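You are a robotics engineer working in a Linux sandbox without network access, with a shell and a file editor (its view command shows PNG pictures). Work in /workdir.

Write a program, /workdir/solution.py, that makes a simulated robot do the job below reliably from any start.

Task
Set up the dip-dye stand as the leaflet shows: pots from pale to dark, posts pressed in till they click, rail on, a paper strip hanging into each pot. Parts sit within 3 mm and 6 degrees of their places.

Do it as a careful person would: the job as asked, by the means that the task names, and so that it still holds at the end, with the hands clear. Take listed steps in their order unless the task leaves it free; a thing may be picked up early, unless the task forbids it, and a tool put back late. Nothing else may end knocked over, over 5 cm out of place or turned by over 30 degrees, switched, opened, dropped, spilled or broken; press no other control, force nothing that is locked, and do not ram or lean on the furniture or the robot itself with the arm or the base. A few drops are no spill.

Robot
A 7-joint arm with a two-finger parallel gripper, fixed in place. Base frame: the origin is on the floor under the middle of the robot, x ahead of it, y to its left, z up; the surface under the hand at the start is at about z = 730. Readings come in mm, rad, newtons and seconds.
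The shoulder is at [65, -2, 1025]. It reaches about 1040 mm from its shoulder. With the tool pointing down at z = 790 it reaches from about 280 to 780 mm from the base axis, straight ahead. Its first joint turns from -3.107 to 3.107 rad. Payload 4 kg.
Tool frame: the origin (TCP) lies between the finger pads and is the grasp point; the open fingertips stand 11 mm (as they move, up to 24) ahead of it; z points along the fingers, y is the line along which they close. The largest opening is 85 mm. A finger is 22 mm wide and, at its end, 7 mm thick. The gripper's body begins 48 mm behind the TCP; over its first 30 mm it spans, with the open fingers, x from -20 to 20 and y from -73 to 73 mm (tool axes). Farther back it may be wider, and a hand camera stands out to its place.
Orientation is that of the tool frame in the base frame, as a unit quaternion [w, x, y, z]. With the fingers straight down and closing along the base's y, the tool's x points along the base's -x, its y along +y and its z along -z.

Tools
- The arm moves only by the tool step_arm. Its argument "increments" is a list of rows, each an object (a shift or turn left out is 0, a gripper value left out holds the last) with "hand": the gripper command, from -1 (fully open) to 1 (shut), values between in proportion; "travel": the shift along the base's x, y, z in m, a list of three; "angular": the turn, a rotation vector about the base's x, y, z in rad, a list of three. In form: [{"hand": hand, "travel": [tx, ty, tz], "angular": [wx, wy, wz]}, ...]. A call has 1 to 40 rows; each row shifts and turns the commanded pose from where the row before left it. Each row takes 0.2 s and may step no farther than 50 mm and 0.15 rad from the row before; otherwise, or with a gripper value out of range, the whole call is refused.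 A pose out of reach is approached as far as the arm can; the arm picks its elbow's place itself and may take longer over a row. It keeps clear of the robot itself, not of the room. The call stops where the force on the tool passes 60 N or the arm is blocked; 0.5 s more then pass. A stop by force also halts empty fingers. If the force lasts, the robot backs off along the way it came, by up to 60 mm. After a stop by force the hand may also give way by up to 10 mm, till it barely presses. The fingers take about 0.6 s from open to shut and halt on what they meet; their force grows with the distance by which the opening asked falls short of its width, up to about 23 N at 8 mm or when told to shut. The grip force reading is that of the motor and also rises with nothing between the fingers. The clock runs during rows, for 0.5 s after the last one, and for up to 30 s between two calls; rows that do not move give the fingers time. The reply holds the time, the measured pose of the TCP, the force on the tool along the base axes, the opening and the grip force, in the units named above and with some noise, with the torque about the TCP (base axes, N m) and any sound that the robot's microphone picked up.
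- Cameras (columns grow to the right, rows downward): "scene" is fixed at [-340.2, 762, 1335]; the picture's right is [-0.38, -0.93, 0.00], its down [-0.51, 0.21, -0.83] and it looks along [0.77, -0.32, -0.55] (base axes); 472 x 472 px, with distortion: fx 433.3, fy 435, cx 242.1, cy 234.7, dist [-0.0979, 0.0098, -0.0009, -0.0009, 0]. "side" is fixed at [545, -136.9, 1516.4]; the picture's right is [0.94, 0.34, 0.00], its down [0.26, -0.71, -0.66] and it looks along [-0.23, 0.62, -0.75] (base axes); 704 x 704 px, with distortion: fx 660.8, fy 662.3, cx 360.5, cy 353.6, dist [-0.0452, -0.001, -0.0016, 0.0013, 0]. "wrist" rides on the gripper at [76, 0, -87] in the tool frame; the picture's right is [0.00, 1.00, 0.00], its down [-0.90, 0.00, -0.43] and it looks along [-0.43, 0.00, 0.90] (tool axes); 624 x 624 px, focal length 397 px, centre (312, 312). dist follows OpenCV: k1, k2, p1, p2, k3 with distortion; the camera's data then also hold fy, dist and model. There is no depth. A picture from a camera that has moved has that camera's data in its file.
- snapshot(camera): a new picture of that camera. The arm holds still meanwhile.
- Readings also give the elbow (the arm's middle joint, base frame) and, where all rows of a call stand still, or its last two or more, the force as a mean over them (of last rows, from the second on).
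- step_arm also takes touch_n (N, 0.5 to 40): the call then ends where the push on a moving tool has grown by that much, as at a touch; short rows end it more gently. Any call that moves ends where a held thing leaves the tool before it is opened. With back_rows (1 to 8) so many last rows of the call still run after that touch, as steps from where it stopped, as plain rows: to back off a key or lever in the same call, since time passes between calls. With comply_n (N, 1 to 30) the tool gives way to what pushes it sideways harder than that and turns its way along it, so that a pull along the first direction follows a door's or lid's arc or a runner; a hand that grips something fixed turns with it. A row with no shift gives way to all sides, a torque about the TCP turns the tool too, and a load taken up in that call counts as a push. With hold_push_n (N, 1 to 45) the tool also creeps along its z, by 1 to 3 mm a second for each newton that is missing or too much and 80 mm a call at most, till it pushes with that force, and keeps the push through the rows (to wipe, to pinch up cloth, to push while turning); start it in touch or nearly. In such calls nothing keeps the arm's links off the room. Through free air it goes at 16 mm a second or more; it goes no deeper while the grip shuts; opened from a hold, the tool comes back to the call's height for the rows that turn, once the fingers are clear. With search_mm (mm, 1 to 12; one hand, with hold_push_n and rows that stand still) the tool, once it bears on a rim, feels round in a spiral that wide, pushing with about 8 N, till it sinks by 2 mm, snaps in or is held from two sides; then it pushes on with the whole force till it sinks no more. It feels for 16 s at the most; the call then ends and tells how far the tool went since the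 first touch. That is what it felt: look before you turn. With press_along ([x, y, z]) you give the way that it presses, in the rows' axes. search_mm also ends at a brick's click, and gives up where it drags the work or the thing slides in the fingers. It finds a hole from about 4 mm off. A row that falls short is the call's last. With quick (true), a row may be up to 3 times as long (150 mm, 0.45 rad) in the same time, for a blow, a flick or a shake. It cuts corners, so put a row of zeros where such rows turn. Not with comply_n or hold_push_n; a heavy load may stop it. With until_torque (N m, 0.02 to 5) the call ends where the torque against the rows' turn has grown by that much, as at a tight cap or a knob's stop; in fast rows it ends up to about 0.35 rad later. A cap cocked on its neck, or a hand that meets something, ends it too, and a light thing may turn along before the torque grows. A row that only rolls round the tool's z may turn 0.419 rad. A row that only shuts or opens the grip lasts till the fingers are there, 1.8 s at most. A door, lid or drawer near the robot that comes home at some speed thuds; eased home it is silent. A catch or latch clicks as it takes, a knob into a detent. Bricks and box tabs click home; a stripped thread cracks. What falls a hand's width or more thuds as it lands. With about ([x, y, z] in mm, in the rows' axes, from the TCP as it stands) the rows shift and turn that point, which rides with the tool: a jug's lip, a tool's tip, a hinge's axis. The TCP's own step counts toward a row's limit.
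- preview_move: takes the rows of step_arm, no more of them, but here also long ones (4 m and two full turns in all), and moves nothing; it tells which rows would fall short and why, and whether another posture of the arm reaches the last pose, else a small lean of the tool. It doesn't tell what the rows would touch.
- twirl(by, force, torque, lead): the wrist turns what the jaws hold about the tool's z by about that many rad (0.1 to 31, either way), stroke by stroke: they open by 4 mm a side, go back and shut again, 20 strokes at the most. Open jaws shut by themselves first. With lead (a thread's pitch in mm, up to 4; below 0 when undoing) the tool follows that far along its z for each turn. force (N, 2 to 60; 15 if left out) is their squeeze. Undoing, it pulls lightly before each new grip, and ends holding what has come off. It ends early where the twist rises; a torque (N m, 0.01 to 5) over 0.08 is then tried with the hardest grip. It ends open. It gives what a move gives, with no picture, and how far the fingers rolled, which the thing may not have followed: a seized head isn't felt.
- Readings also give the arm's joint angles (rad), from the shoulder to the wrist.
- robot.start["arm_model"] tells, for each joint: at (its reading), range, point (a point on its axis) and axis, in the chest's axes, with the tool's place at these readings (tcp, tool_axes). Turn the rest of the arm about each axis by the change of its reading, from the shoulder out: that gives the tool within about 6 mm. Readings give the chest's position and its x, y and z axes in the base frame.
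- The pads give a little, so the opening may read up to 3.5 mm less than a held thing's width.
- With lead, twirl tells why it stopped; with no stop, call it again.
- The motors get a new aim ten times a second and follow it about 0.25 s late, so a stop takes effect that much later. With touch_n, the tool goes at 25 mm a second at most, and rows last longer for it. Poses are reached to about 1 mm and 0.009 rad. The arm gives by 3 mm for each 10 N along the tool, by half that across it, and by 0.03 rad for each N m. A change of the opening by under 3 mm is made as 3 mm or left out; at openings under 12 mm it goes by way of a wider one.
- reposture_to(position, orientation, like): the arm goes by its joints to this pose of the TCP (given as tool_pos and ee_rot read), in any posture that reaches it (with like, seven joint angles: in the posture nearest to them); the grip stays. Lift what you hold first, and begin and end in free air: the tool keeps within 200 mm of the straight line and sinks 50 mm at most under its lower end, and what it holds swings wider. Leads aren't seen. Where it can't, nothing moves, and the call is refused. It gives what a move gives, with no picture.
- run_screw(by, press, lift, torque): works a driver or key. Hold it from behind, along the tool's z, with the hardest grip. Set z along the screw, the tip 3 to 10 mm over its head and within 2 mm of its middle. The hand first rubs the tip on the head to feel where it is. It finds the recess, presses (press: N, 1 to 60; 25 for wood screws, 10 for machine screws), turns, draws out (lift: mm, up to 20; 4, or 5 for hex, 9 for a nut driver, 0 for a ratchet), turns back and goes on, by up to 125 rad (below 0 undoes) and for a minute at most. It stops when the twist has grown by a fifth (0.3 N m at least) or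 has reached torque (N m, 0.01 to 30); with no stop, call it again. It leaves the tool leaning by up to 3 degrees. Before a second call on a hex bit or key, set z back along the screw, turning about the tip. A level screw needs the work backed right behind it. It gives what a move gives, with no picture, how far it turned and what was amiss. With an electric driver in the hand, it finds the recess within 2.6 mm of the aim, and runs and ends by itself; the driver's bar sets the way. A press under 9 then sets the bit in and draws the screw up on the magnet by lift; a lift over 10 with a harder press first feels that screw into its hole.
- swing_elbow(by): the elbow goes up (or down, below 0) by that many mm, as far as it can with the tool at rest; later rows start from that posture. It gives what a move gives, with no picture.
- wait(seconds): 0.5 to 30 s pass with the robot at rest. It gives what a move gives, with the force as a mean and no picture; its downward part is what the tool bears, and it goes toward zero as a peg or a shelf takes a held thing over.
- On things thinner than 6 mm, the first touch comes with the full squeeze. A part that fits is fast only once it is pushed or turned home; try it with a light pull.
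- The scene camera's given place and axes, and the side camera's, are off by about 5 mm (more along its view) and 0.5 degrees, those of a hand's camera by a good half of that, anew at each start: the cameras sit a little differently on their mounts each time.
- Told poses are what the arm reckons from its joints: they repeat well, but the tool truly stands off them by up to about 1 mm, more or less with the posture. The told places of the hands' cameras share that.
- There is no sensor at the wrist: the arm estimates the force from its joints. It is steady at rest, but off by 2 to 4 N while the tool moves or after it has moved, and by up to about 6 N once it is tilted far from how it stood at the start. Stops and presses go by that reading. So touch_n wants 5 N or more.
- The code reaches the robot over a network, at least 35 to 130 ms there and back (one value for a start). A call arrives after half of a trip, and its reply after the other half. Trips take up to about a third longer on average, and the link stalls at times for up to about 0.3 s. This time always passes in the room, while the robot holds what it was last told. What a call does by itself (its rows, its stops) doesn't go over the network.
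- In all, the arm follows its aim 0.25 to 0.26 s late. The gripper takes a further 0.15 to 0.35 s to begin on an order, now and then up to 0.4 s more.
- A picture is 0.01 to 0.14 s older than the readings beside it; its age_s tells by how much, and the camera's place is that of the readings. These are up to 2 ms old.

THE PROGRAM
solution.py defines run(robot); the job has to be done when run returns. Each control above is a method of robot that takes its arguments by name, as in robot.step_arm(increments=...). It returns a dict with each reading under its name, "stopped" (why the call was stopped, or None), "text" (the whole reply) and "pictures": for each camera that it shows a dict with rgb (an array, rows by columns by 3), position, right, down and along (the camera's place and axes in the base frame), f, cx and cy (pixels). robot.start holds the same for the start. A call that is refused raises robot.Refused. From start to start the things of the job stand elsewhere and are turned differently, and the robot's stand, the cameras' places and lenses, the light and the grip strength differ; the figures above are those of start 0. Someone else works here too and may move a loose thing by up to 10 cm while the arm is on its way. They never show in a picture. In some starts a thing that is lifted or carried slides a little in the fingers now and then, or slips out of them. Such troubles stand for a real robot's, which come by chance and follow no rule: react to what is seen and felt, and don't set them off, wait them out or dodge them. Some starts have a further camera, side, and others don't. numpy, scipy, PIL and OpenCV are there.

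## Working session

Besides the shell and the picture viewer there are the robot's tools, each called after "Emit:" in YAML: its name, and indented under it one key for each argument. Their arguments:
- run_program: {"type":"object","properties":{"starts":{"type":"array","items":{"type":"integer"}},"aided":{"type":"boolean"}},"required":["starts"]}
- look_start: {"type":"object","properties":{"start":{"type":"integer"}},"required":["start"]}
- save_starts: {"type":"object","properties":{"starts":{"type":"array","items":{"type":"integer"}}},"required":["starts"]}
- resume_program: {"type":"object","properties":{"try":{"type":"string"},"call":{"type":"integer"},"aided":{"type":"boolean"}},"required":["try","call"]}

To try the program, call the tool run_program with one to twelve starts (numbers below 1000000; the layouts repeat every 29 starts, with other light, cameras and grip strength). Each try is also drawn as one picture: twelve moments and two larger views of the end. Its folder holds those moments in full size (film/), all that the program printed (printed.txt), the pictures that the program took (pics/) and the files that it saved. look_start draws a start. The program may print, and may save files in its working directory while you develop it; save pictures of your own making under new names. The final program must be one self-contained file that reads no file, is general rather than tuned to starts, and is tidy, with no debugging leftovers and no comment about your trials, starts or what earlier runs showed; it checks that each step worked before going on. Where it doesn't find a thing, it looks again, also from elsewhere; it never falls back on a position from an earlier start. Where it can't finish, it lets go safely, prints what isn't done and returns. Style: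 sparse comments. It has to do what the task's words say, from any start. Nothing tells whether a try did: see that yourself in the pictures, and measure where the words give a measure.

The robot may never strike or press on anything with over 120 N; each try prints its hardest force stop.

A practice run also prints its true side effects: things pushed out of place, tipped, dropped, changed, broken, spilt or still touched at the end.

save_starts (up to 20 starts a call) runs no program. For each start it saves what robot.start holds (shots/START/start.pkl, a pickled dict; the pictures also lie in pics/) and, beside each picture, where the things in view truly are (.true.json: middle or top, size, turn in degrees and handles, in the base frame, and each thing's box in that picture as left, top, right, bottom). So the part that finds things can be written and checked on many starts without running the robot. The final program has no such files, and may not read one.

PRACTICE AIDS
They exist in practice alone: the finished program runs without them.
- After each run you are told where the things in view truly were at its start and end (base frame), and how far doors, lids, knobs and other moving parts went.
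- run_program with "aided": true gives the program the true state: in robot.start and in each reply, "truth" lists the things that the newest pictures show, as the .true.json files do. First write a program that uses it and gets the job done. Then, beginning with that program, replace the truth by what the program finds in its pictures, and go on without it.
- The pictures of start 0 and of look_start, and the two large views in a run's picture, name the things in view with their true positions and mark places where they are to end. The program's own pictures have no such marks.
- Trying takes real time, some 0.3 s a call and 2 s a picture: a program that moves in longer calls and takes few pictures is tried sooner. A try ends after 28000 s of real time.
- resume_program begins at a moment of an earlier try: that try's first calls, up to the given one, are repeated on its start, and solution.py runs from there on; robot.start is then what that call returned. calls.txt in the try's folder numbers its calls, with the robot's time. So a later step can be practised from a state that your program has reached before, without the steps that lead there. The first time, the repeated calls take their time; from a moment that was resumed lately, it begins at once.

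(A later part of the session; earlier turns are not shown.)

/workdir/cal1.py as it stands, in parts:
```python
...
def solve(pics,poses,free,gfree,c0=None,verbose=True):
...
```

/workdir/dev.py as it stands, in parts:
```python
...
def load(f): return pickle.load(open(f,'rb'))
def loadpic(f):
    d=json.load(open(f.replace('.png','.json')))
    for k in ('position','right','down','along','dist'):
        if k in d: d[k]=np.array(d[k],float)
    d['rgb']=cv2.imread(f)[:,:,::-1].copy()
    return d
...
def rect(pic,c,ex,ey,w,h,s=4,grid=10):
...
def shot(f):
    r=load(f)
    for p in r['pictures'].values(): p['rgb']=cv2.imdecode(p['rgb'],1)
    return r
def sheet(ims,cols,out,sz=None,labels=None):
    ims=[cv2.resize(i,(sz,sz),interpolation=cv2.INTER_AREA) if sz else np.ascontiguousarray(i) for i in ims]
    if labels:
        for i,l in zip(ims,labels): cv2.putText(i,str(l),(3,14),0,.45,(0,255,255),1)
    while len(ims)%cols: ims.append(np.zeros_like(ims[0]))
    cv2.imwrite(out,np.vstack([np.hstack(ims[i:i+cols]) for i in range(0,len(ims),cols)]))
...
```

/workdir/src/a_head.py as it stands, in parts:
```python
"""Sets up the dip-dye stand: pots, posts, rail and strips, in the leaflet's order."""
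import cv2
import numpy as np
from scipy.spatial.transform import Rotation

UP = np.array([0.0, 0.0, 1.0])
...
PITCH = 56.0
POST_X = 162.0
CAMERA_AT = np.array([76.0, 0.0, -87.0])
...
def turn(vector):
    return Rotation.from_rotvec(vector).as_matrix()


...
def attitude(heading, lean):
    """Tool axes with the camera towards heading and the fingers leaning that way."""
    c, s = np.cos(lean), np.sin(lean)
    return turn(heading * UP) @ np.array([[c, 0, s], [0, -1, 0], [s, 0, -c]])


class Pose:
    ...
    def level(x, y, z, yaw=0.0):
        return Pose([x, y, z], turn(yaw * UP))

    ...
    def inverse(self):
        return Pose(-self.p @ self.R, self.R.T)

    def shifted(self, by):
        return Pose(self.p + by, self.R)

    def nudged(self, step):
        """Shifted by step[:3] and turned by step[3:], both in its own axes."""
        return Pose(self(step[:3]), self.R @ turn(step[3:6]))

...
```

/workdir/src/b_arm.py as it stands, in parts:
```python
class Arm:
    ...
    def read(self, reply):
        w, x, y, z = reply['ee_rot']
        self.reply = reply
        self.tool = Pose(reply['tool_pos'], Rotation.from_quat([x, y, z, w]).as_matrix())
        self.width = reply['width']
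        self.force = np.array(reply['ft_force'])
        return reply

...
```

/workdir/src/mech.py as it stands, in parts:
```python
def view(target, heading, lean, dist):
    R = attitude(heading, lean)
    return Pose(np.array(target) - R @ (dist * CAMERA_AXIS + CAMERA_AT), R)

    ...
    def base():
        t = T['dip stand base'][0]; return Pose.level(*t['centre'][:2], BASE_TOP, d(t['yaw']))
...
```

View /workdir/pics/a.png

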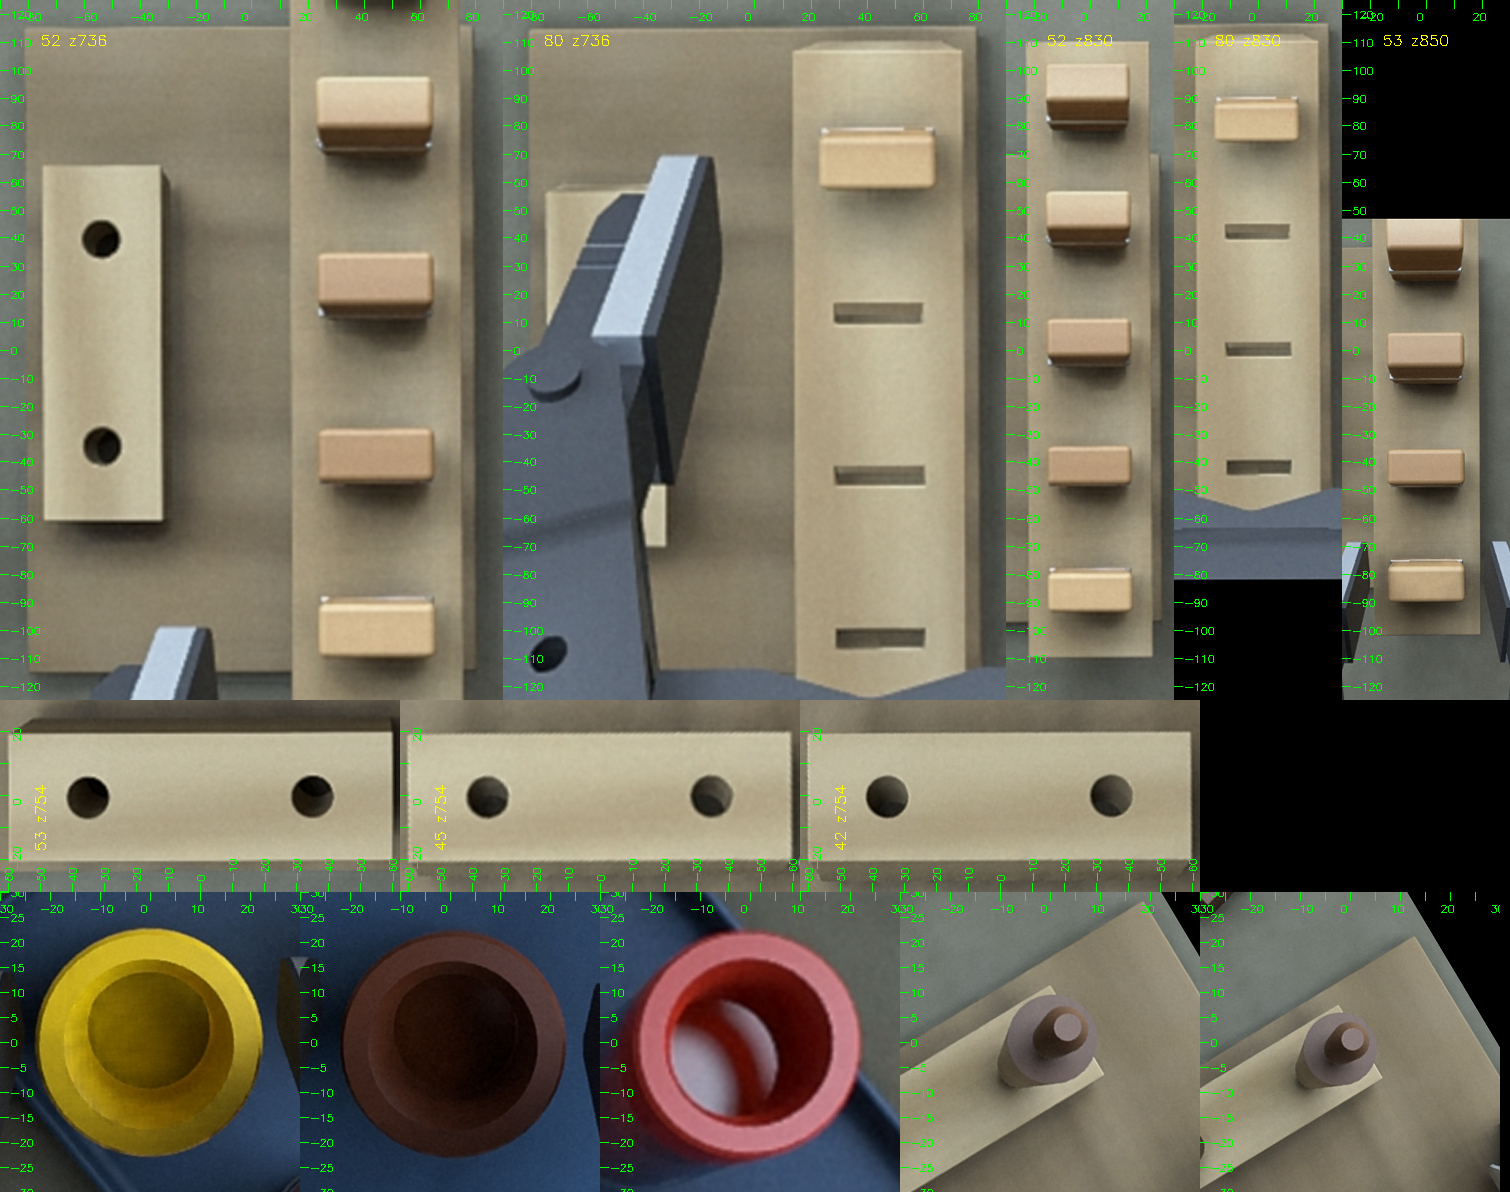

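```bash
cd /workdir/src && cat > c_shapes.py <<'E'

# An edge is a row of: point, tangent, the way out of its face, and +1 or -1 if that face is the brighter or darker side.

def edge_rows(points, tangents, outs, shade):
    points = np.asarray(points, float)
    columns = [np.broadcast_to(c, points.shape) for c in (points, tangents, outs)]
    return np.column_stack(columns + [np.full(len(points), shade)])


def line(a, b, out, step, shade=0):
    a, b = np.array(a, float), np.array(b, float)
    length = np.linalg.norm(b - a)
    count = max(2, round(length / step))
    return edge_rows(a + np.outer((np.arange(count) + 0.5) / count, b - a), (b - a) / length, out, shade)


def circle(x, y, z, radius, count, shade=0, hole=False):
    a = np.arange(count) * 2 * np.pi / count
    radial = np.column_stack([np.cos(a), np.sin(a), 0 * a])
    return edge_rows([x, y, z] + radius * radial, np.cross(UP, radial), -radial if hole else radial, shade)


def rectangle(x, y, z, length, width, step, shade=0, hole=False, corner=1.0, end_step=None):
    a, b, way = length / 2, width / 2, -1 if hole else 1
    sides = []
    for s in (-1, 1):
        sides.append(line([x - a + corner, y + s * b, z], [x + a - corner, y + s * b, z], [0, s * way, 0], step, shade))
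        sides.append(line([x + s * a, y - b + corner, z], [x + s * a, y + b - corner, z], [s * way, 0, 0], end_step or step, shade))
    return np.vstack(sides)


def block(x, y, z):
    return np.array([[a, b, c] for a in x for b in y for c in z], float)


def cylinder(radius, low, high):
    return np.vstack([circle(0, 0, z, radius, 16)[:, :3] for z in (low, high)])


SEATS = PITCH * np.arange(-2, 3)
SWATCH_Y = -36.7
BASE_EDGES = np.vstack(
    [rectangle(0, 0, 0, 360, 96, 6, 1, end_step=3), rectangle(0, SWATCH_Y, 0, 350.4, 17.8, 8, -1, end_step=3)]
    + [circle(x, 0, 0, 22.9, 28, 1, hole=True) for x in SEATS]
    + [circle(x, 0, 0, 6.4, 16, 1, hole=True) for x in (-POST_X, POST_X)]
    + [circle(x + s * 13.7, SWATCH_Y, 0, 6.3, 12, 1)[[0, 1, 11] if s > 0 else [5, 6, 7]] for x in SEATS[:4] for s in (-1, 1)])
RAIL_EDGES = np.vstack(
    [rectangle(0, 0, 0, 352, 28, 5, end_step=3)]
    + [rectangle(x, 0, 0, 23, 5, 3, hole=True, end_step=1) for x in SEATS]
    + [circle(x, 0, 0, 4.8, 12, hole=True) for x in (-POST_X, POST_X)])
POT_EDGES = np.vstack([circle(0, 0, -0.5, 23, 48), circle(0, 0, 0, 17, 40, hole=True)])
HOLDER_EDGES = np.vstack([rectangle(0, 0, 6, 160, 230, 7), rectangle(-48, 0, 24, 40, 120, 4), rectangle(45, 0, 100, 44, 220, 4)])
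CLIP_EDGES = rectangle(0, 0, -0.5, 27.6, 12.6, 1.5, corner=2.0, end_step=1)

# The origins: base, rail, pot and clip at the middle of their tops, a post at its shoulder, the holder at its foot.
POT_HEIGHT, SEAT_DEPTH = 56.0, 10.0
POST_BODY, PEG, PIN = 86.0, 11.5, 17.5
RAIL_HEIGHT, CLIP_HEIGHT, STRIP_LENGTH = 12.0, 20.0, 108.0
POT_SOLID = cylinder(24, -POT_HEIGHT, 0)
POST_SOLID = np.vstack([cylinder(10, -POST_BODY, 0), cylinder(5, 0, PIN)])
RAIL_SOLID = block((-177, 177), (-15, 15), (-RAIL_HEIGHT, 0))
CLIP_SOLID = block((-15.5, 15.5), (-8, 8), (-CLIP_HEIGHT, 0))
BLADE_SOLID = block((-10, 10), (-1.5, 1.5), (-STRIP_LENGTH, -CLIP_HEIGHT))


def post_edges(eye):
    """The outline of a post as seen from eye."""
    far = np.hypot(eye[0], eye[1])
    front = np.array([eye[0], eye[1], 0]) / far
    shoulder, foot = circle(0, 0, 0, 9, 28), circle(0, 0, -POST_BODY, 9, 28)
    parts = [shoulder[shoulder[:, 6:9] @ front > -0.6], circle(0, 0, PIN, 2.3, 10)]
    if far > 14:
        parts.append(foot[foot[:, 6:9] @ front > 0.3])
        for s in (-1, 1):
            for radius, low, high in ((9, -POST_BODY, 0), (4, 2, PIN - 5)):
                out = front * radius / far + s * np.cross(UP, front) * np.sqrt(1 - (radius / far) ** 2)
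                parts.append(line(radius * out + low * UP, radius * out + high * UP, out, 3))
    return np.vstack(parts)


def clip_edges(eye):
    """A clip's top, with the foot of the side that faces the eye."""
    side = np.sign(eye[1])
    foot = line([-11, side * 6.5, -CLIP_HEIGHT], [11, side * 6.5, -CLIP_HEIGHT], [0, side, 0], 3)
    return np.vstack([CLIP_EDGES, foot]) if abs(eye[1]) > 25 else CLIP_EDGES


def fingertip(opening):
    """How far the fingertips stand ahead of the TCP."""
    return np.sqrt(57 ** 2 - (opening / 2 - 5) ** 2) - 32.5


def finger_solids(opening):
    tip, half = fingertip(opening), opening / 2
    solids = []
    for s in (-1, 1):
        solids.append(block((-12, 12), (s * half, s * (half + 9)), (tip - 38, tip + 1)))
        solids.append(block((-14, 14), (s * (half + 1), s * (half + 18)), (tip - 45, tip - 15)))
        solids.append(np.vstack([block((-19, 19), (s * (half + 2), s * (half + 45)), (tip - 44,)), block((-19, 19), (s * 8, s * 73), (-60,))]))
    return solids + [block((-30, 22), (-45, 45), (-60, -50))]

E
cat > d_vision.py <<'E'

class Picture:
    def __init__(self, data, mount=(0,) * 6, hidden=()):
        axes = np.column_stack([data['right'], data['down'], data['along']])
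        self.told = Pose(data['position'], Rotation.from_matrix(axes).as_matrix())
        self.camera = self.told.nudged(np.array(mount, float))
        self.focal = np.array([data['f'], data.get('fy', data['f'])])
        self.centre = np.array([data['cx'], data['cy']]) - 0.5
        self.lens = data.get('dist', np.zeros(5))
        self.rgb = cv2.GaussianBlur(np.asarray(data['rgb'], np.float32), (0, 0), 0.7)
        self.clear = np.zeros(self.rgb.shape[:2], np.uint8)
        self.clear[4:-4, 4:-4] = 1
        self.clear = self.without(hidden).clear

    def without(self, solids):
        """A copy in which what lies behind these convex solids is masked."""
        other = copy.copy(self)
        other.clear = self.clear.copy()
        for solid in solids:
            cv2.fillConvexPoly(other.clear, cv2.convexHull(self.project(solid).round().astype(np.int32)), 0)
        return other

    def project(self, points):
        local = self.camera.inverse()(points)
        flat = np.clip(local[..., :2] / np.maximum(local[..., 2:], 1.0), -4, 4)
        if np.any(self.lens):
            k1, k2, p1, p2, k3 = self.lens
            x, y = flat[..., 0], flat[..., 1]
            r2 = np.minimum(x * x + y * y, 1.0)
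            gain = 1 + r2 * (k1 + r2 * (k2 + r2 * k3))
            flat = np.stack([x * gain + 2 * p1 * x * y + p2 * (r2 + 2 * x * x),
                             y * gain + p1 * (r2 + 2 * y * y) + 2 * p2 * x * y], -1)
        return flat * self.focal + self.centre

    def sample(self, pixels):
        """Colours at a 2D array of pixels, and which of them are in plain view."""
        pixels = pixels.astype(np.float32)
        return (cv2.remap(self.rgb, pixels, None, cv2.INTER_LINEAR, borderMode=cv2.BORDER_REPLICATE),
                cv2.remap(self.clear, pixels, None, cv2.INTER_NEAREST) > 0)

    def colour(self, points):
        rgb, seen = self.sample(self.project(points)[None])
        return np.median(rgb[seen], axis=0) if seen.mean() > 0.3 else None

    def shows(self, points):
        return self.sample(self.project(points)[None])[1].mean()

    def edge_field(self, xs, ys, z):
        """The edges on a level plane, as complex numbers of twice their direction."""
        fine = [np.repeat(v, 2) + np.tile([-0.25, 0.25], len(v)) * (v[1] - v[0]) for v in (xs, ys)]
        grid = np.stack(np.broadcast_arrays(fine[0][None], fine[1][:, None], z), -1)
        rgb, seen = self.sample(self.project(grid))
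        tone = np.log(rgb + 25)
        gx, gy = cv2.Sobel(tone, -1, 1, 0), cv2.Sobel(tone, -1, 0, 1)
        tensor = np.dstack([(gx * gx - gy * gy).sum(2), 2 * (gx * gy).sum(2), (gx * gx + gy * gy).sum(2)])
        tensor *= cv2.erode(seen.astype(np.uint8), np.ones((3, 3)))[..., None]
        tensor = cv2.resize(cv2.GaussianBlur(tensor, (0, 0), 1.0), (len(xs), len(ys)), interpolation=cv2.INTER_AREA)
        return (tensor[..., 0] + 1j * tensor[..., 1]) / (tensor[..., 2] + 0.12)

    def search(self, edges, centre, radius, yaws=(0.0,), cell=2.0, count=1):
        """The level poses within radius of centre at which the picture best shows these edges."""
        size = int(np.linalg.norm(edges[:, :2], axis=1).max() / cell) + 2
        n = fft.next_fast_len(2 * (int(radius / cell) + size) + 1)
        offsets = (np.arange(n) - n // 2) * cell
        xs, ys = centre[0] + offsets, centre[1] + offsets
        layers = np.round(edges[:, 2] / 4) * 4
        fields = {z: fft.fft2(self.edge_field(xs, ys, centre[2] + edges[layers == z, 2].mean())) for z in set(layers)}
        best, best_yaw = np.zeros((n, n)), np.zeros((n, n))
        for yaw in yaws:
            spin, total = turn(yaw * UP), 0
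            for z, field in fields.items():
                part = edges[layers == z]
                cells = np.round(part[:, :3] @ spin.T / cell).astype(int) % n
                outs = part[:, 6:9] @ spin.T
                stamp = np.zeros((n, n), np.complex64)
                np.add.at(stamp, (cells[:, 1], cells[:, 0]), (outs[:, 0] + 1j * outs[:, 1]) ** 2)
                total = total + field * fft.fft2(stamp).conj()
            score = fft.ifft2(total).real / len(edges)
            best_yaw[score > best] = yaw
            best = np.maximum(best, score)
        best[np.hypot(offsets[None], offsets[:, None]) > radius] = 0
        found = []
        for _ in range(count):
            i, j = np.unravel_index(best.argmax(), best.shape)
            if best[i, j] < 0.1:
                break
            found.append((best[i, j], Pose.level(xs[j], ys[i], centre[2], best_yaw[i, j])))
            best[np.hypot(xs[None] - xs[j], ys[:, None] - ys[i]) < 20] = 0
        return found

    def measure(self, edges, pose, reach):
        """For each edge in view: its point, its misfit in pixels (nan if unseen) and that misfit's slope in space."""
        points = pose(edges[:, :3])
        pixels = self.project(points)
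        normal = (self.project(points + 0.1 * edges[:, 3:6] @ pose.R.T) - pixels)[:, ::-1] * [1, -1]
        normal /= np.linalg.norm(normal, axis=1, keepdims=True) + 1e-12
        outward = self.project(points + 0.1 * edges[:, 6:9] @ pose.R.T) - pixels
        normal *= np.where((normal * outward).sum(1) < 0, -1, 1)[:, None]
        ticks = np.arange(-reach - 1.5, reach + 1.6, 0.5)
        rgb, seen = self.sample(pixels[:, None] + ticks[:, None] * normal[:, None])
        middle = len(ticks) // 2
        keep = seen[:, middle - 3:middle + 4].all(1)
        change = (rgb[:, 3:] - rgb[:, :-3]) / (np.sqrt(rgb[:, 3:] + rgb[:, :-3] + 20) / 16)
        strength = np.linalg.norm(change, axis=2) * (edges[:, 9:] * change.sum(2) <= 0) * seen[:, 3:] * seen[:, :-3]
        left, peak, right = strength[:, :-2], strength[:, 1:-1], strength[:, 2:]
        at = ticks[1:-4] + 0.75
        worth = np.where((peak > left) & (peak >= right) & (peak > 7), np.sqrt(peak), 0) * np.exp(-0.5 * (at / reach) ** 2)
        pick = np.arange(len(edges)), worth.argmax(1)
        bend = np.minimum(left[pick] - 2 * peak[pick] + right[pick], -1e-6)
        misfit = np.where(worth[pick] > 0, at[pick[1]] + 0.25 * (left[pick] - right[pick]) / bend, np.nan)
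        local = self.camera.inverse()(points)
        slope = np.column_stack([normal, -(normal * local[:, :2]).sum(1) / local[:, 2]]) * self.focal[0] / local[:, 2:]
        return points[keep], misfit[keep], slope[keep] @ self.camera.R.T

    def fit(self, shape, pose, spread, reaches=(6, 4, 2.5, 2)):
        """Refines pose against the edges; spread is how far each of its own six axes may be off."""
        step, stiffness = np.zeros(6), np.diag(1 / np.square(spread))
        for reach in reaches:
            now = pose.nudged(step)
            edges = shape(now.inverse()(self.camera.p)) if callable(shape) else shape
            points, misfit, slope = self.measure(edges, now, reach)
            ok = np.isfinite(misfit)
            rows = levers(points[ok], slope[ok], now)
            change = robust_solve(rows, misfit[ok], reach, stiffness, step)
            step = step + change
        result = pose.nudged(step)
        close = np.abs(misfit[ok] - rows @ change) < 0.9
        result.seen = len(misfit) / len(edges)
        result.support = close.sum() / max(len(misfit), 12)
        return result


def levers(points, slope, pose):
    local, slope = pose.inverse()(points), slope @ pose.R
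    return np.hstack([slope, np.cross(local, slope)])


def robust_solve(rows, misfit, reach, stiffness, strain):
    change = np.zeros(len(strain))
    for scale in np.array([0.8, 0.5, 0.35, 0.25, 0.25, 0.25]) * reach:
        weighted = rows.T / (1 + ((misfit - rows @ change) / scale) ** 2) ** 2 / (1 + scale ** 2)
        change = np.linalg.solve(weighted @ rows + stiffness, weighted @ misfit - stiffness @ strain)
    return change


def spread(shift, height, tilt, yaw):
    return np.array([shift, shift, height, *np.radians([tilt, tilt, yaw])])


def calibrate(pictures, base):
    """The hand camera's error of mounting, the base's pose and the worst view's support, from views of the base."""
    sigma = np.r_[4, 4, 8, [0.01] * 3, spread(20, 0.3, 0.02, 5), [0.25] * 3 * len(pictures)]
    stiffness, state = np.diag(10 / sigma ** 2), np.zeros(len(sigma))
    for reach in (12, 8, 5, 3, 2, 2):
        rows, misfits, support = [], [], []
        for i, picture in enumerate(pictures):
            own = slice(12 + 3 * i, 15 + 3 * i)
            picture.camera = picture.told.nudged(state[:6])
            pose = base.nudged(state[6:12]).shifted(state[own])
            points, misfit, slope = picture.measure(BASE_EDGES, pose, reach)
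            support.append((np.abs(misfit) < 1).sum() / max(len(misfit), 50))
            ok = np.isfinite(misfit)
            part = np.zeros((ok.sum(), len(state)))
            part[:, :6] = -levers(points[ok], slope[ok], picture.camera)
            part[:, 6:12] = levers(points[ok], slope[ok], pose)
            part[:, own] = slope[ok]
            rows.append(part)
            misfits.append(misfit[ok])
        state += robust_solve(np.vstack(rows), np.concatenate(misfits), reach, stiffness, state)
    return state[:6], base.nudged(state[6:12]), min(support)

E
sed -i 's/^import cv2/import copy\n\nimport cv2/; s/^from scipy.spatial/from scipy import fft\nfrom scipy.spatial/' a_head.py
cat > ../vt.py <<'E'
import sys,glob,time,os
from dev import load,shot,sheet,json
for f in sorted(glob.glob('/workdir/src/[acde]_*.py')): exec(open(f).read())
def log(*a): print(*a)
np.set_printoptions(suppress=True,linewidth=200,precision=2)
def tool_of(o):
    if 'tool' in o: return Pose(*o['tool']),o['width']
    if 'ee_rot' in o:
        w,x,y,z=o['ee_rot']; return Pose(o['tool_pos'],Rotation.from_quat([x,y,z,w]).as_matrix()),o['width']
    d=o['pictures']['wrist']; a=np.arcsin(.43)
    cam=Picture(d).told
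    return cam@Pose(CAMERA_AT,np.array([[0,-np.cos(a),-np.sin(a)],[1,0,0],[0,-np.sin(a),np.cos(a)]])).inverse(),85
def wrist(o,mount=(0,)*6):
    T,w=tool_of(o); p=Picture(o['pictures']['wrist'],mount,[T(s) for s in finger_solids(w)]); p.tool=T; return p
def get(run,n,mount=(0,)*6):
    o=shot(glob.glob(f'/workdir/runs/{run}*/s{n:03d}_*.pkl')[0]); p=wrist(o,o.get('mount',mount) if not np.any(mount) else mount); p.o=o; return p
def truth(o,name): return [t for t in o['truth'] if name in t['name'] and 'yaw' in t]
def draw(pic,items,crop=None,k=1,reach=2):
    im=np.clip(pic.rgb[:,:,::-1]*(0.6+0.4*pic.clear[...,None]),0,255).astype(np.uint8)
    x0=y0=0
    if crop is not None:
        c=pic.project(crop[0]); x0,y0=[int(np.clip(v-crop[1]/2,0,im.shape[0]-crop[1])) for v in c]; im=im[y0:y0+crop[1],x0:x0+crop[1]]
    im=cv2.resize(im,None,fx=k,fy=k,interpolation=cv2.INTER_CUBIC)
    for shape,pose in items:
        e=shape(pose.inverse()(pic.camera.p)) if callable(shape) else shape
        P,m,_=pic.measure(e,pose,reach)
        for q,r in zip(pic.project(P) if len(P) else [],m):
            cv2.circle(im,tuple((((q-[x0,y0]+.5)*k-.5)*16).astype(int)),16,(0,255,0) if abs(r)<.9 else (0,0,255),-1,cv2.LINE_AA,4)
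    return im
def fmt(P): return '%s yaw %.2f tilt %.2f seen %.2f sup %.2f'%(P.p.round(1),np.degrees(P.yaw),np.degrees(P.tilt),getattr(P,'seen',0),getattr(P,'support',0))
E
cd ..; python3 - <<'E'
from vt import *
for R,B in(('runs/004_start1/',Pose.level(354,354,756,np.radians(-42))),('runs/004_start28/',Pose.level(455,429,756,np.radians(-44)))):
  for ids in([0,1,4,5],[0,4,5],[0,1,2,4,5,6],[0,2,6]):
    t=time.time(); pics=[wrist(load(R+'cal%d.pkl'%i)) for i in ids]
    m,b,s=calibrate(pics,B); print(ids,m[:3],np.degrees(m[3:]),fmt(b),round(s,2),round(time.time()-t,2))
# base in the start pictures
for s in range(0,29):
    st=load(f'shots/{s}/start.pkl'); o=[]
    for cam in('scene','side'):
        tr=[t for t in json.load(open(f'shots/{s}/pics/000_{cam}.true.json'))['things'] if t['name']=='dip stand base']
        p=Picture(st['pictures'][cam]); t=time.time()
        f=p.search(BASE_EDGES,[*st['tool_pos'][:2],756],600,np.radians(np.arange(0,360,3)),4,2)
        o.append('%.2f/%.2f %s %.0f t%.1f'%(f[0][0],f[1][0],(f[0][1].p-tr[0]['centre'])[:2].round() if tr else None,np.degrees(f[0][1].yaw)-tr[0]['yaw'] if tr else 0,time.time()-t))
    print(s,o)
E
```

```text
[0, 1, 4, 5] [ 0.5  -2.87 -8.57] [ 0.07  0.   -0.  ] [353.8 354.6 756. ] yaw -41.49 tilt 0.00 seen 0.00 sup 0.00 0.97 0.2
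[0, 4, 5] [ 0.5  -2.86 -8.45] [0.08 0.01 0.01] [353.8 354.6 756. ] yaw -41.50 tilt 0.00 seen 0.00 sup 0.00 0.98 0.14
[0, 1, 2, 4, 5, 6] [ 0.55 -2.59 -8.5 ] [0.11 0.02 0.04] [353.9 354.5 756. ] yaw -41.53 tilt 0.00 seen 0.00 sup 0.00 0.96 0.29
[0, 2, 6] [ 0.99 -2.79 -8.43] [ 0.04 -0.02  0.07] [353.8 354.3 756. ] yaw -41.56 tilt 0.00 seen 0.00 sup 0.00 0.96 0.11
[0, 1, 4, 5] [ 0.02 -2.11 -6.39] [-0.02 -0.05 -0.01] [455.9 428.6 756. ] yaw -44.59 tilt 0.00 seen 0.00 sup 0.00 0.97 0.16
[0, 4, 5] [ 0.27 -2.07 -6.59] [-0.02 -0.09 -0.01] [455.7 428.7 756. ] yaw -44.59 tilt 0.00 seen 0.00 sup 0.00 0.97 0.12
[0, 1, 2, 4, 5, 6] [ 0.08 -1.88 -6.47] [ 0.01 -0.07  0.09] [455.8 428.7 755.9] yaw -44.71 tilt 0.00 seen 0.00 sup 0.00 0.97 0.29
[0, 2, 6] [-0.21 -1.42 -6.49] [ 0.06 -0.06  0.  ] [455.7 429.  756. ] yaw -44.66 tilt 0.00 seen 0.00 sup 0.00 0.98 0.13
0 ['0.73/0.48 [14.  3.] 0 t1.3', '0.79/0.50 [ 6. -5.] 0 t1.2']
1 ['0.76/0.52 [4. 6.] 0 t1.4', '0.79/0.49 [ 4. -2.] 0 t1.4']
2 ['0.72/0.52 [-5.  3.] 1 t1.3', '0.72/0.53 [-13.  -9.] 1 t1.4']
3 ['0.76/0.51 [ 2. 11.] 1 t1.4', '0.79/0.51 [ 2. -1.] 1 t1.4']
4 ['0.74/0.50 [-3.  2.] -1 t1.4', '0.77/0.51 [-7.  6.] -1 t1.5']
5 ['0.71/0.50 [ 10. -11.] 1 t1.5', '0.79/0.50 [-2.  1.] 1 t1.5']
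6 ['0.71/0.49 [6. 8.] 2 t1.7', '0.75/0.53 [ 6. -0.] -1 t1.7']
7 ['0.71/0.47 [1. 1.] -1 t1.6', '0.79/0.50 [-3.  1.] -1 t1.5']
8 ['0.75/0.47 [-5.  2.] 1 t1.4', '0.70/0.47 [3. 6.] 1 t1.4']
9 ['0.69/0.50 [ 0. -1.] 1 t1.5', '0.75/0.49 [ 0. -5.] 1 t1.5']
10 ['0.71/0.48 [ 7. 10.] -2 t1.6', '0.76/0.51 [-1.  2.] 1 t1.6']
11 ['0.75/0.49 [-7.  4.] 1 t1.5', '0.74/0.49 [-7. -0.] 1 t1.5']
12 ['0.76/0.54 [-6. 20.] 1 t1.5', '0.73/0.52 [-2. -8.] -2 t1.5']
13 ['0.72/0.49 [2. 5.] -1 t1.5', '0.76/0.48 [-2.  5.] -1 t1.5']
14 ['0.76/0.49 [ 2. -6.] 1 t1.4', '0.75/0.52 [-2. 10.] 1 t1.4']
15 ['0.71/0.48 [-6. -1.] 1 t1.4', '0.77/0.50 [-14.  -1.] 1 t1.4']
16 ['0.74/0.49 [12. -2.] 0 t1.5', '0.82/0.51 [-4. -6.] 0 t1.5']
17 ['0.77/0.49 [-14.  -6.] -1 t1.7', '0.73/0.49 [-2. 10.] 2 t1.6']
18 ['0.73/0.50 [-2. -2.] 1 t1.3', '0.73/0.50 [-10.  -2.] 1 t1.7']
19 ['0.69/0.46 [5. 3.] 2 t1.3', '0.76/0.50 [-3. -9.] -1 t1.5']
20 ['0.63/0.43 [-12. -14.] 1 t1.3', '0.74/0.48 [4. 2.] 1 t1.4']
21 ['0.74/0.51 [-22.  -5.] -2 t1.4', '0.78/0.51 [-2. -5.] -2 t1.4']
22 ['0.77/0.53 [1. 2.] -0 t1.3', '0.78/0.55 [-15. -10.] -0 t1.5']
23 ['0.75/0.48 [-9. -4.] -0 t1.3', '0.78/0.47 [11. -4.] -0 t1.5']
24 ['0.69/0.49 [-10.  -5.] 2 t1.3', '0.75/0.52 [ 2. -1.] -1 t1.4']
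25 ['0.61/0.47 [-6. 25.] -2 t1.2', '0.80/0.49 [6. 5.] 1 t1.4']
26 ['0.74/0.53 [1. 5.] -1 t1.4', '0.79/0.53 [1. 1.] -1 t1.5']
27 ['0.73/0.48 [3. 7.] -2 t1.3', '0.72/0.47 [15. -5.] -2 t1.5']
28 ['0.75/0.48 [-2.  5.] -1 t1.4', '0.78/0.52 [-2. -3.] -1 t1.4']
```

```bash
cd /workdir; python3 - <<'E'
from vt import *
M=np.r_[.55,-2.7,-8.5,np.radians([.09,.01,.02])]
r='007'; ims=[]; d=np.radians
B=Pose.level(353.85,354.5,756,d(-41.52))
p=get(r,8,M)
for s,P in p.search(POT_EDGES,[100,600,790],200,cell=1.5,count=6):
    F=p.fit(POT_EDGES,P,spread(3,.3,.1,.1)); print('pot',round(s,2),fmt(F),p.colour(F(circle(0,0,0,20,24)[:,:3])))
p=get(r,23,M); H=p.fit(POT_EDGES,p.tool@Pose([0,0,0],attitude(0,d(28)).T)@Pose.level(2.3,0,12-4.4),spread(3,3,2,.1)); print('held pot',fmt(H),truth(p.o,'red dye')[0]['centre'])
q=p.without([H(POT_SOLID)]+[B(POT_SOLID+[x,0,46]) for x in SEATS[:3]])
F=q.fit(BASE_EDGES,B,spread(3,.7,.1,1)); print('base',fmt(F)); ims+=[draw(q,[(BASE_EDGES,F)]),draw(p,[(POT_EDGES,H)])]
for n in(32,33,39,52,59,80):
    p=get(r,n,M); t=time.time(); f=p.search(HOLDER_EDGES,[570,160,730],120,d(np.arange(0,360,3)),2.5,2)
    F=p.fit(HOLDER_EDGES,f[0][1],spread(4,.7,.1,3)); print(n,'holder %.2f/%.2f'%(f[0][0],f[1][0]),fmt(F),round(time.time()-t,1))
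    it=[(HOLDER_EDGES,F)]
    for y in(-35,35):
        G=p.fit(post_edges,F@Pose.level(-48,y,109.5),spread(1.5,.3,1,.1)); print('    post',fmt(G)); it.append((post_edges,G))
    if n>50:
      for y in 42*np.arange(-2,3):
        G=p.fit(clip_edges,F@Pose.level(45,y,120),spread(1.5,.2,.3,2),(4,2.5,2)); print('    clip',fmt(G)); it.append((clip_edges,G))
    if n in(32,59): ims.append(draw(p,it))
for n in(34,35,42):
    p=get(r,n,M); H=p.fit(post_edges,p.tool@Pose([0,0,5],attitude(0,d(15)).T)@Pose.level(0,0,19.5),[2,1,3,.01,.04,.001]); print('held post',fmt(H),H([0,0,-40]).round(1),[t['centre'] for t in truth(p.o,'post')])
ims.append(draw(p,[(post_edges,H)],(H.p,312),2))
p=get(r,1,M); f=p.search(RAIL_EDGES,[354,354,742],300,d(np.arange(0,180,2)),2.5,3); print([round(x[0],2) for x in f]); print('rail',fmt(p.fit(RAIL_EDGES,f[0][1],spread(4,.5,.1,2))))
for n in (46,47): print('rail',fmt(get(r,n,M).fit(RAIL_EDGES,f[0][1],spread(4,.5,.1,2),(10,6,4,2.5,2))))
for n in(48,49,50):
    p=get(r,n,M); H=p.fit(RAIL_EDGES,p.tool@Pose([0,0,12],attitude(0,0).T),spread(2,2,1,1),(10,6,4,2.5,2)); print('held rail',fmt(H),truth(p.o,'slotted')[0]['centre'])
    q=p.without([H(RAIL_SOLID)]+[B(POT_SOLID+[x,0,46]) for x in SEATS]+[B(POST_SOLID+[x,0,86]) for x in (-162,162)])
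    F=q.fit(BASE_EDGES,B,spread(3,.7,.1,1)); print('base',fmt(F))
    if n==49: ims.append(draw(p,[(RAIL_EDGES,H)]))
for n in(51,55,62,69,76,83):
    p=get(r,n,M); print('rail on',fmt(p.fit(RAIL_EDGES,B@Pose.level(0,0,98),spread(1.5,.7,.1,.5),(4,2.5,2))))
sheet(ims,3,'pics/a.png')
E
```

```text
pot 0.94 [140.4 682.3 790. ] yaw -0.00 tilt 0.00 seen 1.00 sup 0.69 [191.75 117.19 125.89]
pot 0.93 [ 32.6 593.6 789.9] yaw -0.00 tilt 0.00 seen 1.00 sup 0.93 [199.63 173.79  38.07]
pot 0.56 [114.6 602.6 790. ] yaw 0.00 tilt 0.00 seen 0.56 sup 0.69 [116.07 102.88 112.07]
pot 0.31 [ 91.  524.1 790. ] yaw -0.00 tilt 0.00 seen 0.31 sup 0.63 [215.11 127.78  44.94]
pot 0.28 [120.6 670.7 790. ] yaw -0.00 tilt 0.00 seen 1.00 sup 0.25 [47.01 41.99 60.33]
pot 0.27 [ 42.5 744.5 790. ] yaw -0.00 tilt 0.00 seen 1.00 sup 0.25 [63.43 66.21 65.7 ]
held pot [396.5 315.7 819.9] yaw 137.89 tilt 0.64 seen 0.75 sup 0.73 [396.0, 316.0, 793.0]
base [354.  354.  756.3] yaw -41.54 tilt 0.02 seen 0.25 sup 0.93
32 holder 0.49/0.33 [589.1 149.5 729.9] yaw -58.77 tilt 0.02 seen 0.88 sup 0.79 0.7
    post [534.  172.1 839.4] yaw -58.77 tilt 0.18 seen 1.00 sup 0.92
    post [594.  208.6 839.4] yaw -58.77 tilt 0.06 seen 1.00 sup 0.95
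33 holder 0.42/0.31 [589.7 149.8 730.1] yaw -58.76 tilt 0.02 seen 0.63 sup 0.69 0.6
    post [534.1 172.2 839.5] yaw -58.76 tilt 0.15 seen 1.00 sup 0.86
    post [594.1 208.6 839.5] yaw -58.76 tilt 0.13 seen 1.00 sup 0.96
39 holder 0.46/0.27 [589.2 149.4 730.1] yaw -58.81 tilt 0.04 seen 0.69 sup 0.85 0.5
    post [535.3 171.4 839.5] yaw -58.81 tilt 0.97 seen 1.00 sup 0.08
    post [593.9 208.5 839.5] yaw -58.81 tilt 0.19 seen 1.00 sup 0.91
52 holder 0.71/0.57 [588.7 149.4 729.9] yaw -58.69 tilt 0.04 seen 0.97 sup 0.94 0.5
    post [533.6 173.9 839.4] yaw -58.69 tilt 0.86 seen 1.00 sup 0.07
    post [593.6 210.4 839.5] yaw -58.69 tilt 0.88 seen 1.00 sup 0.11
    clip [540.2  67.2 849.8] yaw -59.18 tilt 0.04 seen 1.00 sup 0.89
    clip [576.1  88.5 849.9] yaw -58.64 tilt 0.04 seen 1.00 sup 0.82
    clip [612.6 110.7 849.9] yaw -58.70 tilt 0.04 seen 1.00 sup 0.70
    clip [648.3 132.6 849.9] yaw -58.23 tilt 0.04 seen 1.00 sup 0.68
    clip [683.8 154.  849.9] yaw -58.72 tilt 0.04 seen 1.00 sup 0.70
59 holder 0.70/0.52 [588.8 149.3 729.9] yaw -58.70 tilt 0.04 seen 0.93 sup 0.95 0.7
    post [532.9 172.7 839.4] yaw -58.71 tilt 1.08 seen 1.00 sup 0.10
    post [593.2 210.3 839.5] yaw -58.70 tilt 0.74 seen 1.00 sup 0.08
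    clip [542.1  68.1 849.8] yaw -58.62 tilt 0.04 seen 1.00 sup 0.28
    clip [576.2  88.5 849.9] yaw -58.51 tilt 0.04 seen 1.00 sup 0.65
    clip [612.3 110.4 849.9] yaw -58.97 tilt 0.04 seen 1.00 sup 0.82
    clip [648.4 132.5 849.9] yaw -58.51 tilt 0.04 seen 1.00 sup 0.75
    clip [684.3 154.1 849.9] yaw -58.69 tilt 0.04 seen 1.00 sup 0.93
80 holder 0.37/0.29 [589.1 149.2 730. ] yaw -58.67 tilt 0.07 seen 0.42 sup 0.99 0.5
    post [534.4 171.9 839.5] yaw -58.67 tilt 0.07 seen 0.00 sup 0.00
    post [594.1 208.3 839.5] yaw -58.67 tilt 0.07 seen 0.00 sup 0.00
    clip [540.9  67.  849.9] yaw -58.67 tilt 0.07 seen 0.00 sup 0.00
    clip [576.7  88.8 849.9] yaw -58.67 tilt 0.07 seen 0.00 sup 0.00
    clip [613.  110.9 849.9] yaw -58.78 tilt 0.07 seen 1.00 sup 0.28
    clip [650.  133.4 849.9] yaw -58.82 tilt 0.07 seen 1.00 sup 0.28
    clip [683.9 154.1 849.9] yaw -58.35 tilt 0.08 seen 1.00 sup 0.82
held post [534.7 170.4 928.8] yaw 31.17 tilt 0.52 seen 0.58 sup 0.74 [534.6 170.8 888.8] [[535.0, 171.0, 890.0], [594.0, 208.0, 799.0]]
held post [233.7 461.4 859. ] yaw 47.97 tilt 0.51 seen 0.58 sup 0.66 [233.9 461.7 819. ] [[234.0, 462.0, 819.0], [594.0, 208.0, 799.0]]
held post [473.7 246.1 859.1] yaw 47.98 tilt 0.32 seen 0.57 sup 0.90 [473.5 246.  819.1] [[233.0, 462.0, 802.0], [474.0, 246.0, 819.0]]
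[np.float64(0.7), np.float64(0.57), np.float64(0.51)]
rail [424.4 422.1 742. ] yaw 136.48 tilt 0.01 seen 1.00 sup 0.99
rail [424.2 421.4 741.7] yaw 136.52 tilt 0.02 seen 0.88 sup 0.97
rail [424.3 420.8 742. ] yaw 136.53 tilt 0.01 seen 0.45 sup 0.95
held rail [423.5 419.9 886.1] yaw 136.68 tilt 0.24 seen 0.41 sup 0.84 [424.0, 420.0, 880.0]
base [353.7 354.  756.1] yaw -41.44 tilt 0.01 seen 0.16 sup 0.97
held rail [353.3 352.9 875.9] yaw 138.72 tilt 0.19 seen 0.40 sup 0.81 [353.0, 353.0, 870.0]
base [353.9 354.1 756.1] yaw -41.47 tilt 0.02 seen 0.22 sup 0.94
held rail [353.7 353.7 853.8] yaw 138.77 tilt 0.50 seen 0.40 sup 0.78 [354.0, 354.0, 848.0]
base [353.8 353.9 756.2] yaw -41.51 tilt 0.03 seen 0.23 sup 0.93
rail on [353.6 354.1 854.1] yaw -41.36 tilt 0.02 seen 0.84 sup 0.79
rail on [354. 354. 854.] yaw -41.46 tilt 0.00 seen 0.62 sup 0.71
rail on [354.1 354.1 853.7] yaw -41.38 tilt 0.01 seen 0.79 sup 0.69
rail on [354.2 354.1 853.4] yaw -41.36 tilt 0.02 seen 0.93 sup 0.70
rail on [354.1 354.5 854. ] yaw -41.42 tilt 0.01 seen 0.80 sup 0.60
rail on [354.4 354.4 854.3] yaw -41.42 tilt 0.01 seen 0.65 sup 0.56
```

View /workdir/pics/a.png

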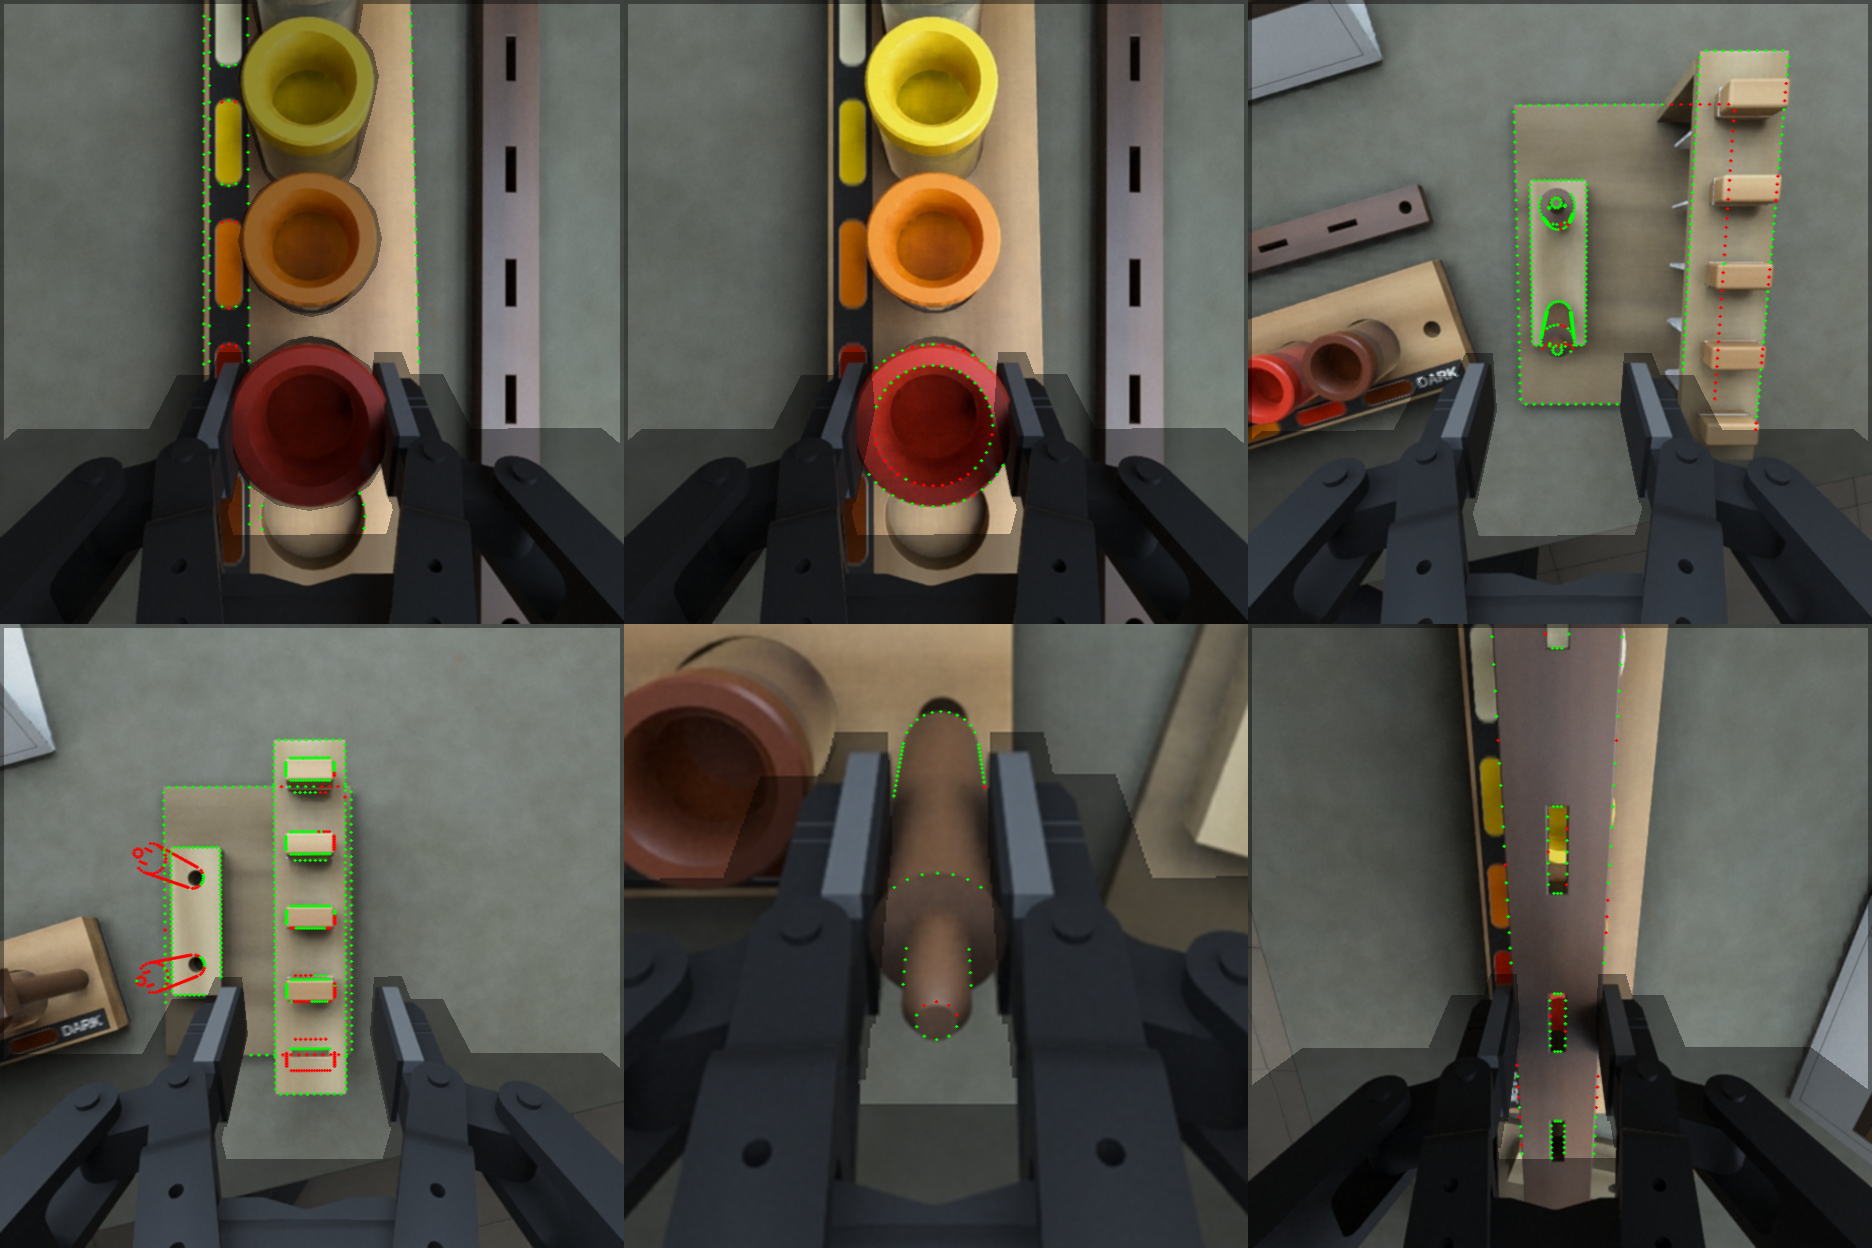

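```bash
cd /workdir; sed -i 's/return solids + \[block((-30, 22), (-45, 45), (-60, -50))\]/return solids + [block((-30, 19), (-45, 45), (-60, -54))]/' src/c_shapes.py; python3 - <<'E'
from vt import *
M=np.r_[.55,-2.7,-8.5,np.radians([.09,.01,.02])]
r='007'; ims=[]; d=np.radians
def strip_edges(eye):
    s=np.sign(eye[1])
    return np.vstack([clip_edges(eye),line([-3,s*.7,-108],[3,s*.7,-108],[0,0,-1],1,1)]+[line([k*9,s*.7,-98],[k*9,s*.7,-55],[k,0,0],6,1) for k in(-1,1)])
for n in(54,55,62,69,76,83):
    p=get(r,n,M); H0=p.tool@Pose([0,0,5],attitude(0,d(25)).T)@Pose.level(0,0,-4.3,-np.pi/2)
    H=p.fit(strip_edges,H0,[1,2,2,.04,.01,.01]); print(n,fmt(H),H([0,0,-54]).round(1),H0([0,0,-54]).round(1),[t['centre'] for t in truth(p.o,'paper') if t['centre'][2]>860])
    if n in(54,55,69): ims.append(draw(p,[(strip_edges,H)],(H.p,124),5))
p=get(r,33,M); u=np.array([np.cos(d(-59)),np.sin(d(-59)),0])
import dev
c=dict(position=p.camera.p,right=p.camera.R[:,0],down=p.camera.R[:,1],along=p.camera.R[:,2],f=397.1,cx=311.5,cy=311.5,rgb=p.o['pictures']['wrist']['rgb'])
for xy in([540.2,67.2],[576.1,88.5],[684,154]): ims.append(dev.rect(c,[*xy,760],u,[0,0,1],62,62,10,5))
sheet(ims,3,'pics/a.png')
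E
```

```text
54 [538.3  66.8 980.1] yaw -58.84 tilt 1.10 seen 0.77 sup 0.61 [539.1  67.4 926.2] [539.   66.8 925.8] [[540.0, 67.0, 926.0]]
55 [269.4 429.4 968.6] yaw -42.10 tilt 0.38 seen 0.77 sup 0.71 [269.6 429.7 914.6] [269.2 429.  916.5] [[270.0, 430.0, 917.0]]
62 [312.5 391.  971.4] yaw -41.56 tilt 0.34 seen 0.77 sup 0.66 [312.7 391.2 917.4] [311.9 391.2 917. ] [[312.0, 392.0, 917.0]]
69 [353.6 355.  971.5] yaw -41.75 tilt 0.47 seen 0.77 sup 0.75 [354.  355.2 917.5] [353.4 354.2 917.6] [[355.0, 354.0, 917.0]]
76 [395.1 316.8 972.3] yaw -41.90 tilt 0.34 seen 0.77 sup 0.53 [395.3 317.1 918.3] [395.3 316.4 918.2] [[396.0, 316.0, 918.0]]
83 [437.9 278.5 972.6] yaw -41.67 tilt 0.34 seen 0.77 sup 0.76 [438.2 278.6 918.6] [437.5 278.6 918.3] [[437.0, 279.0, 918.0]]
```

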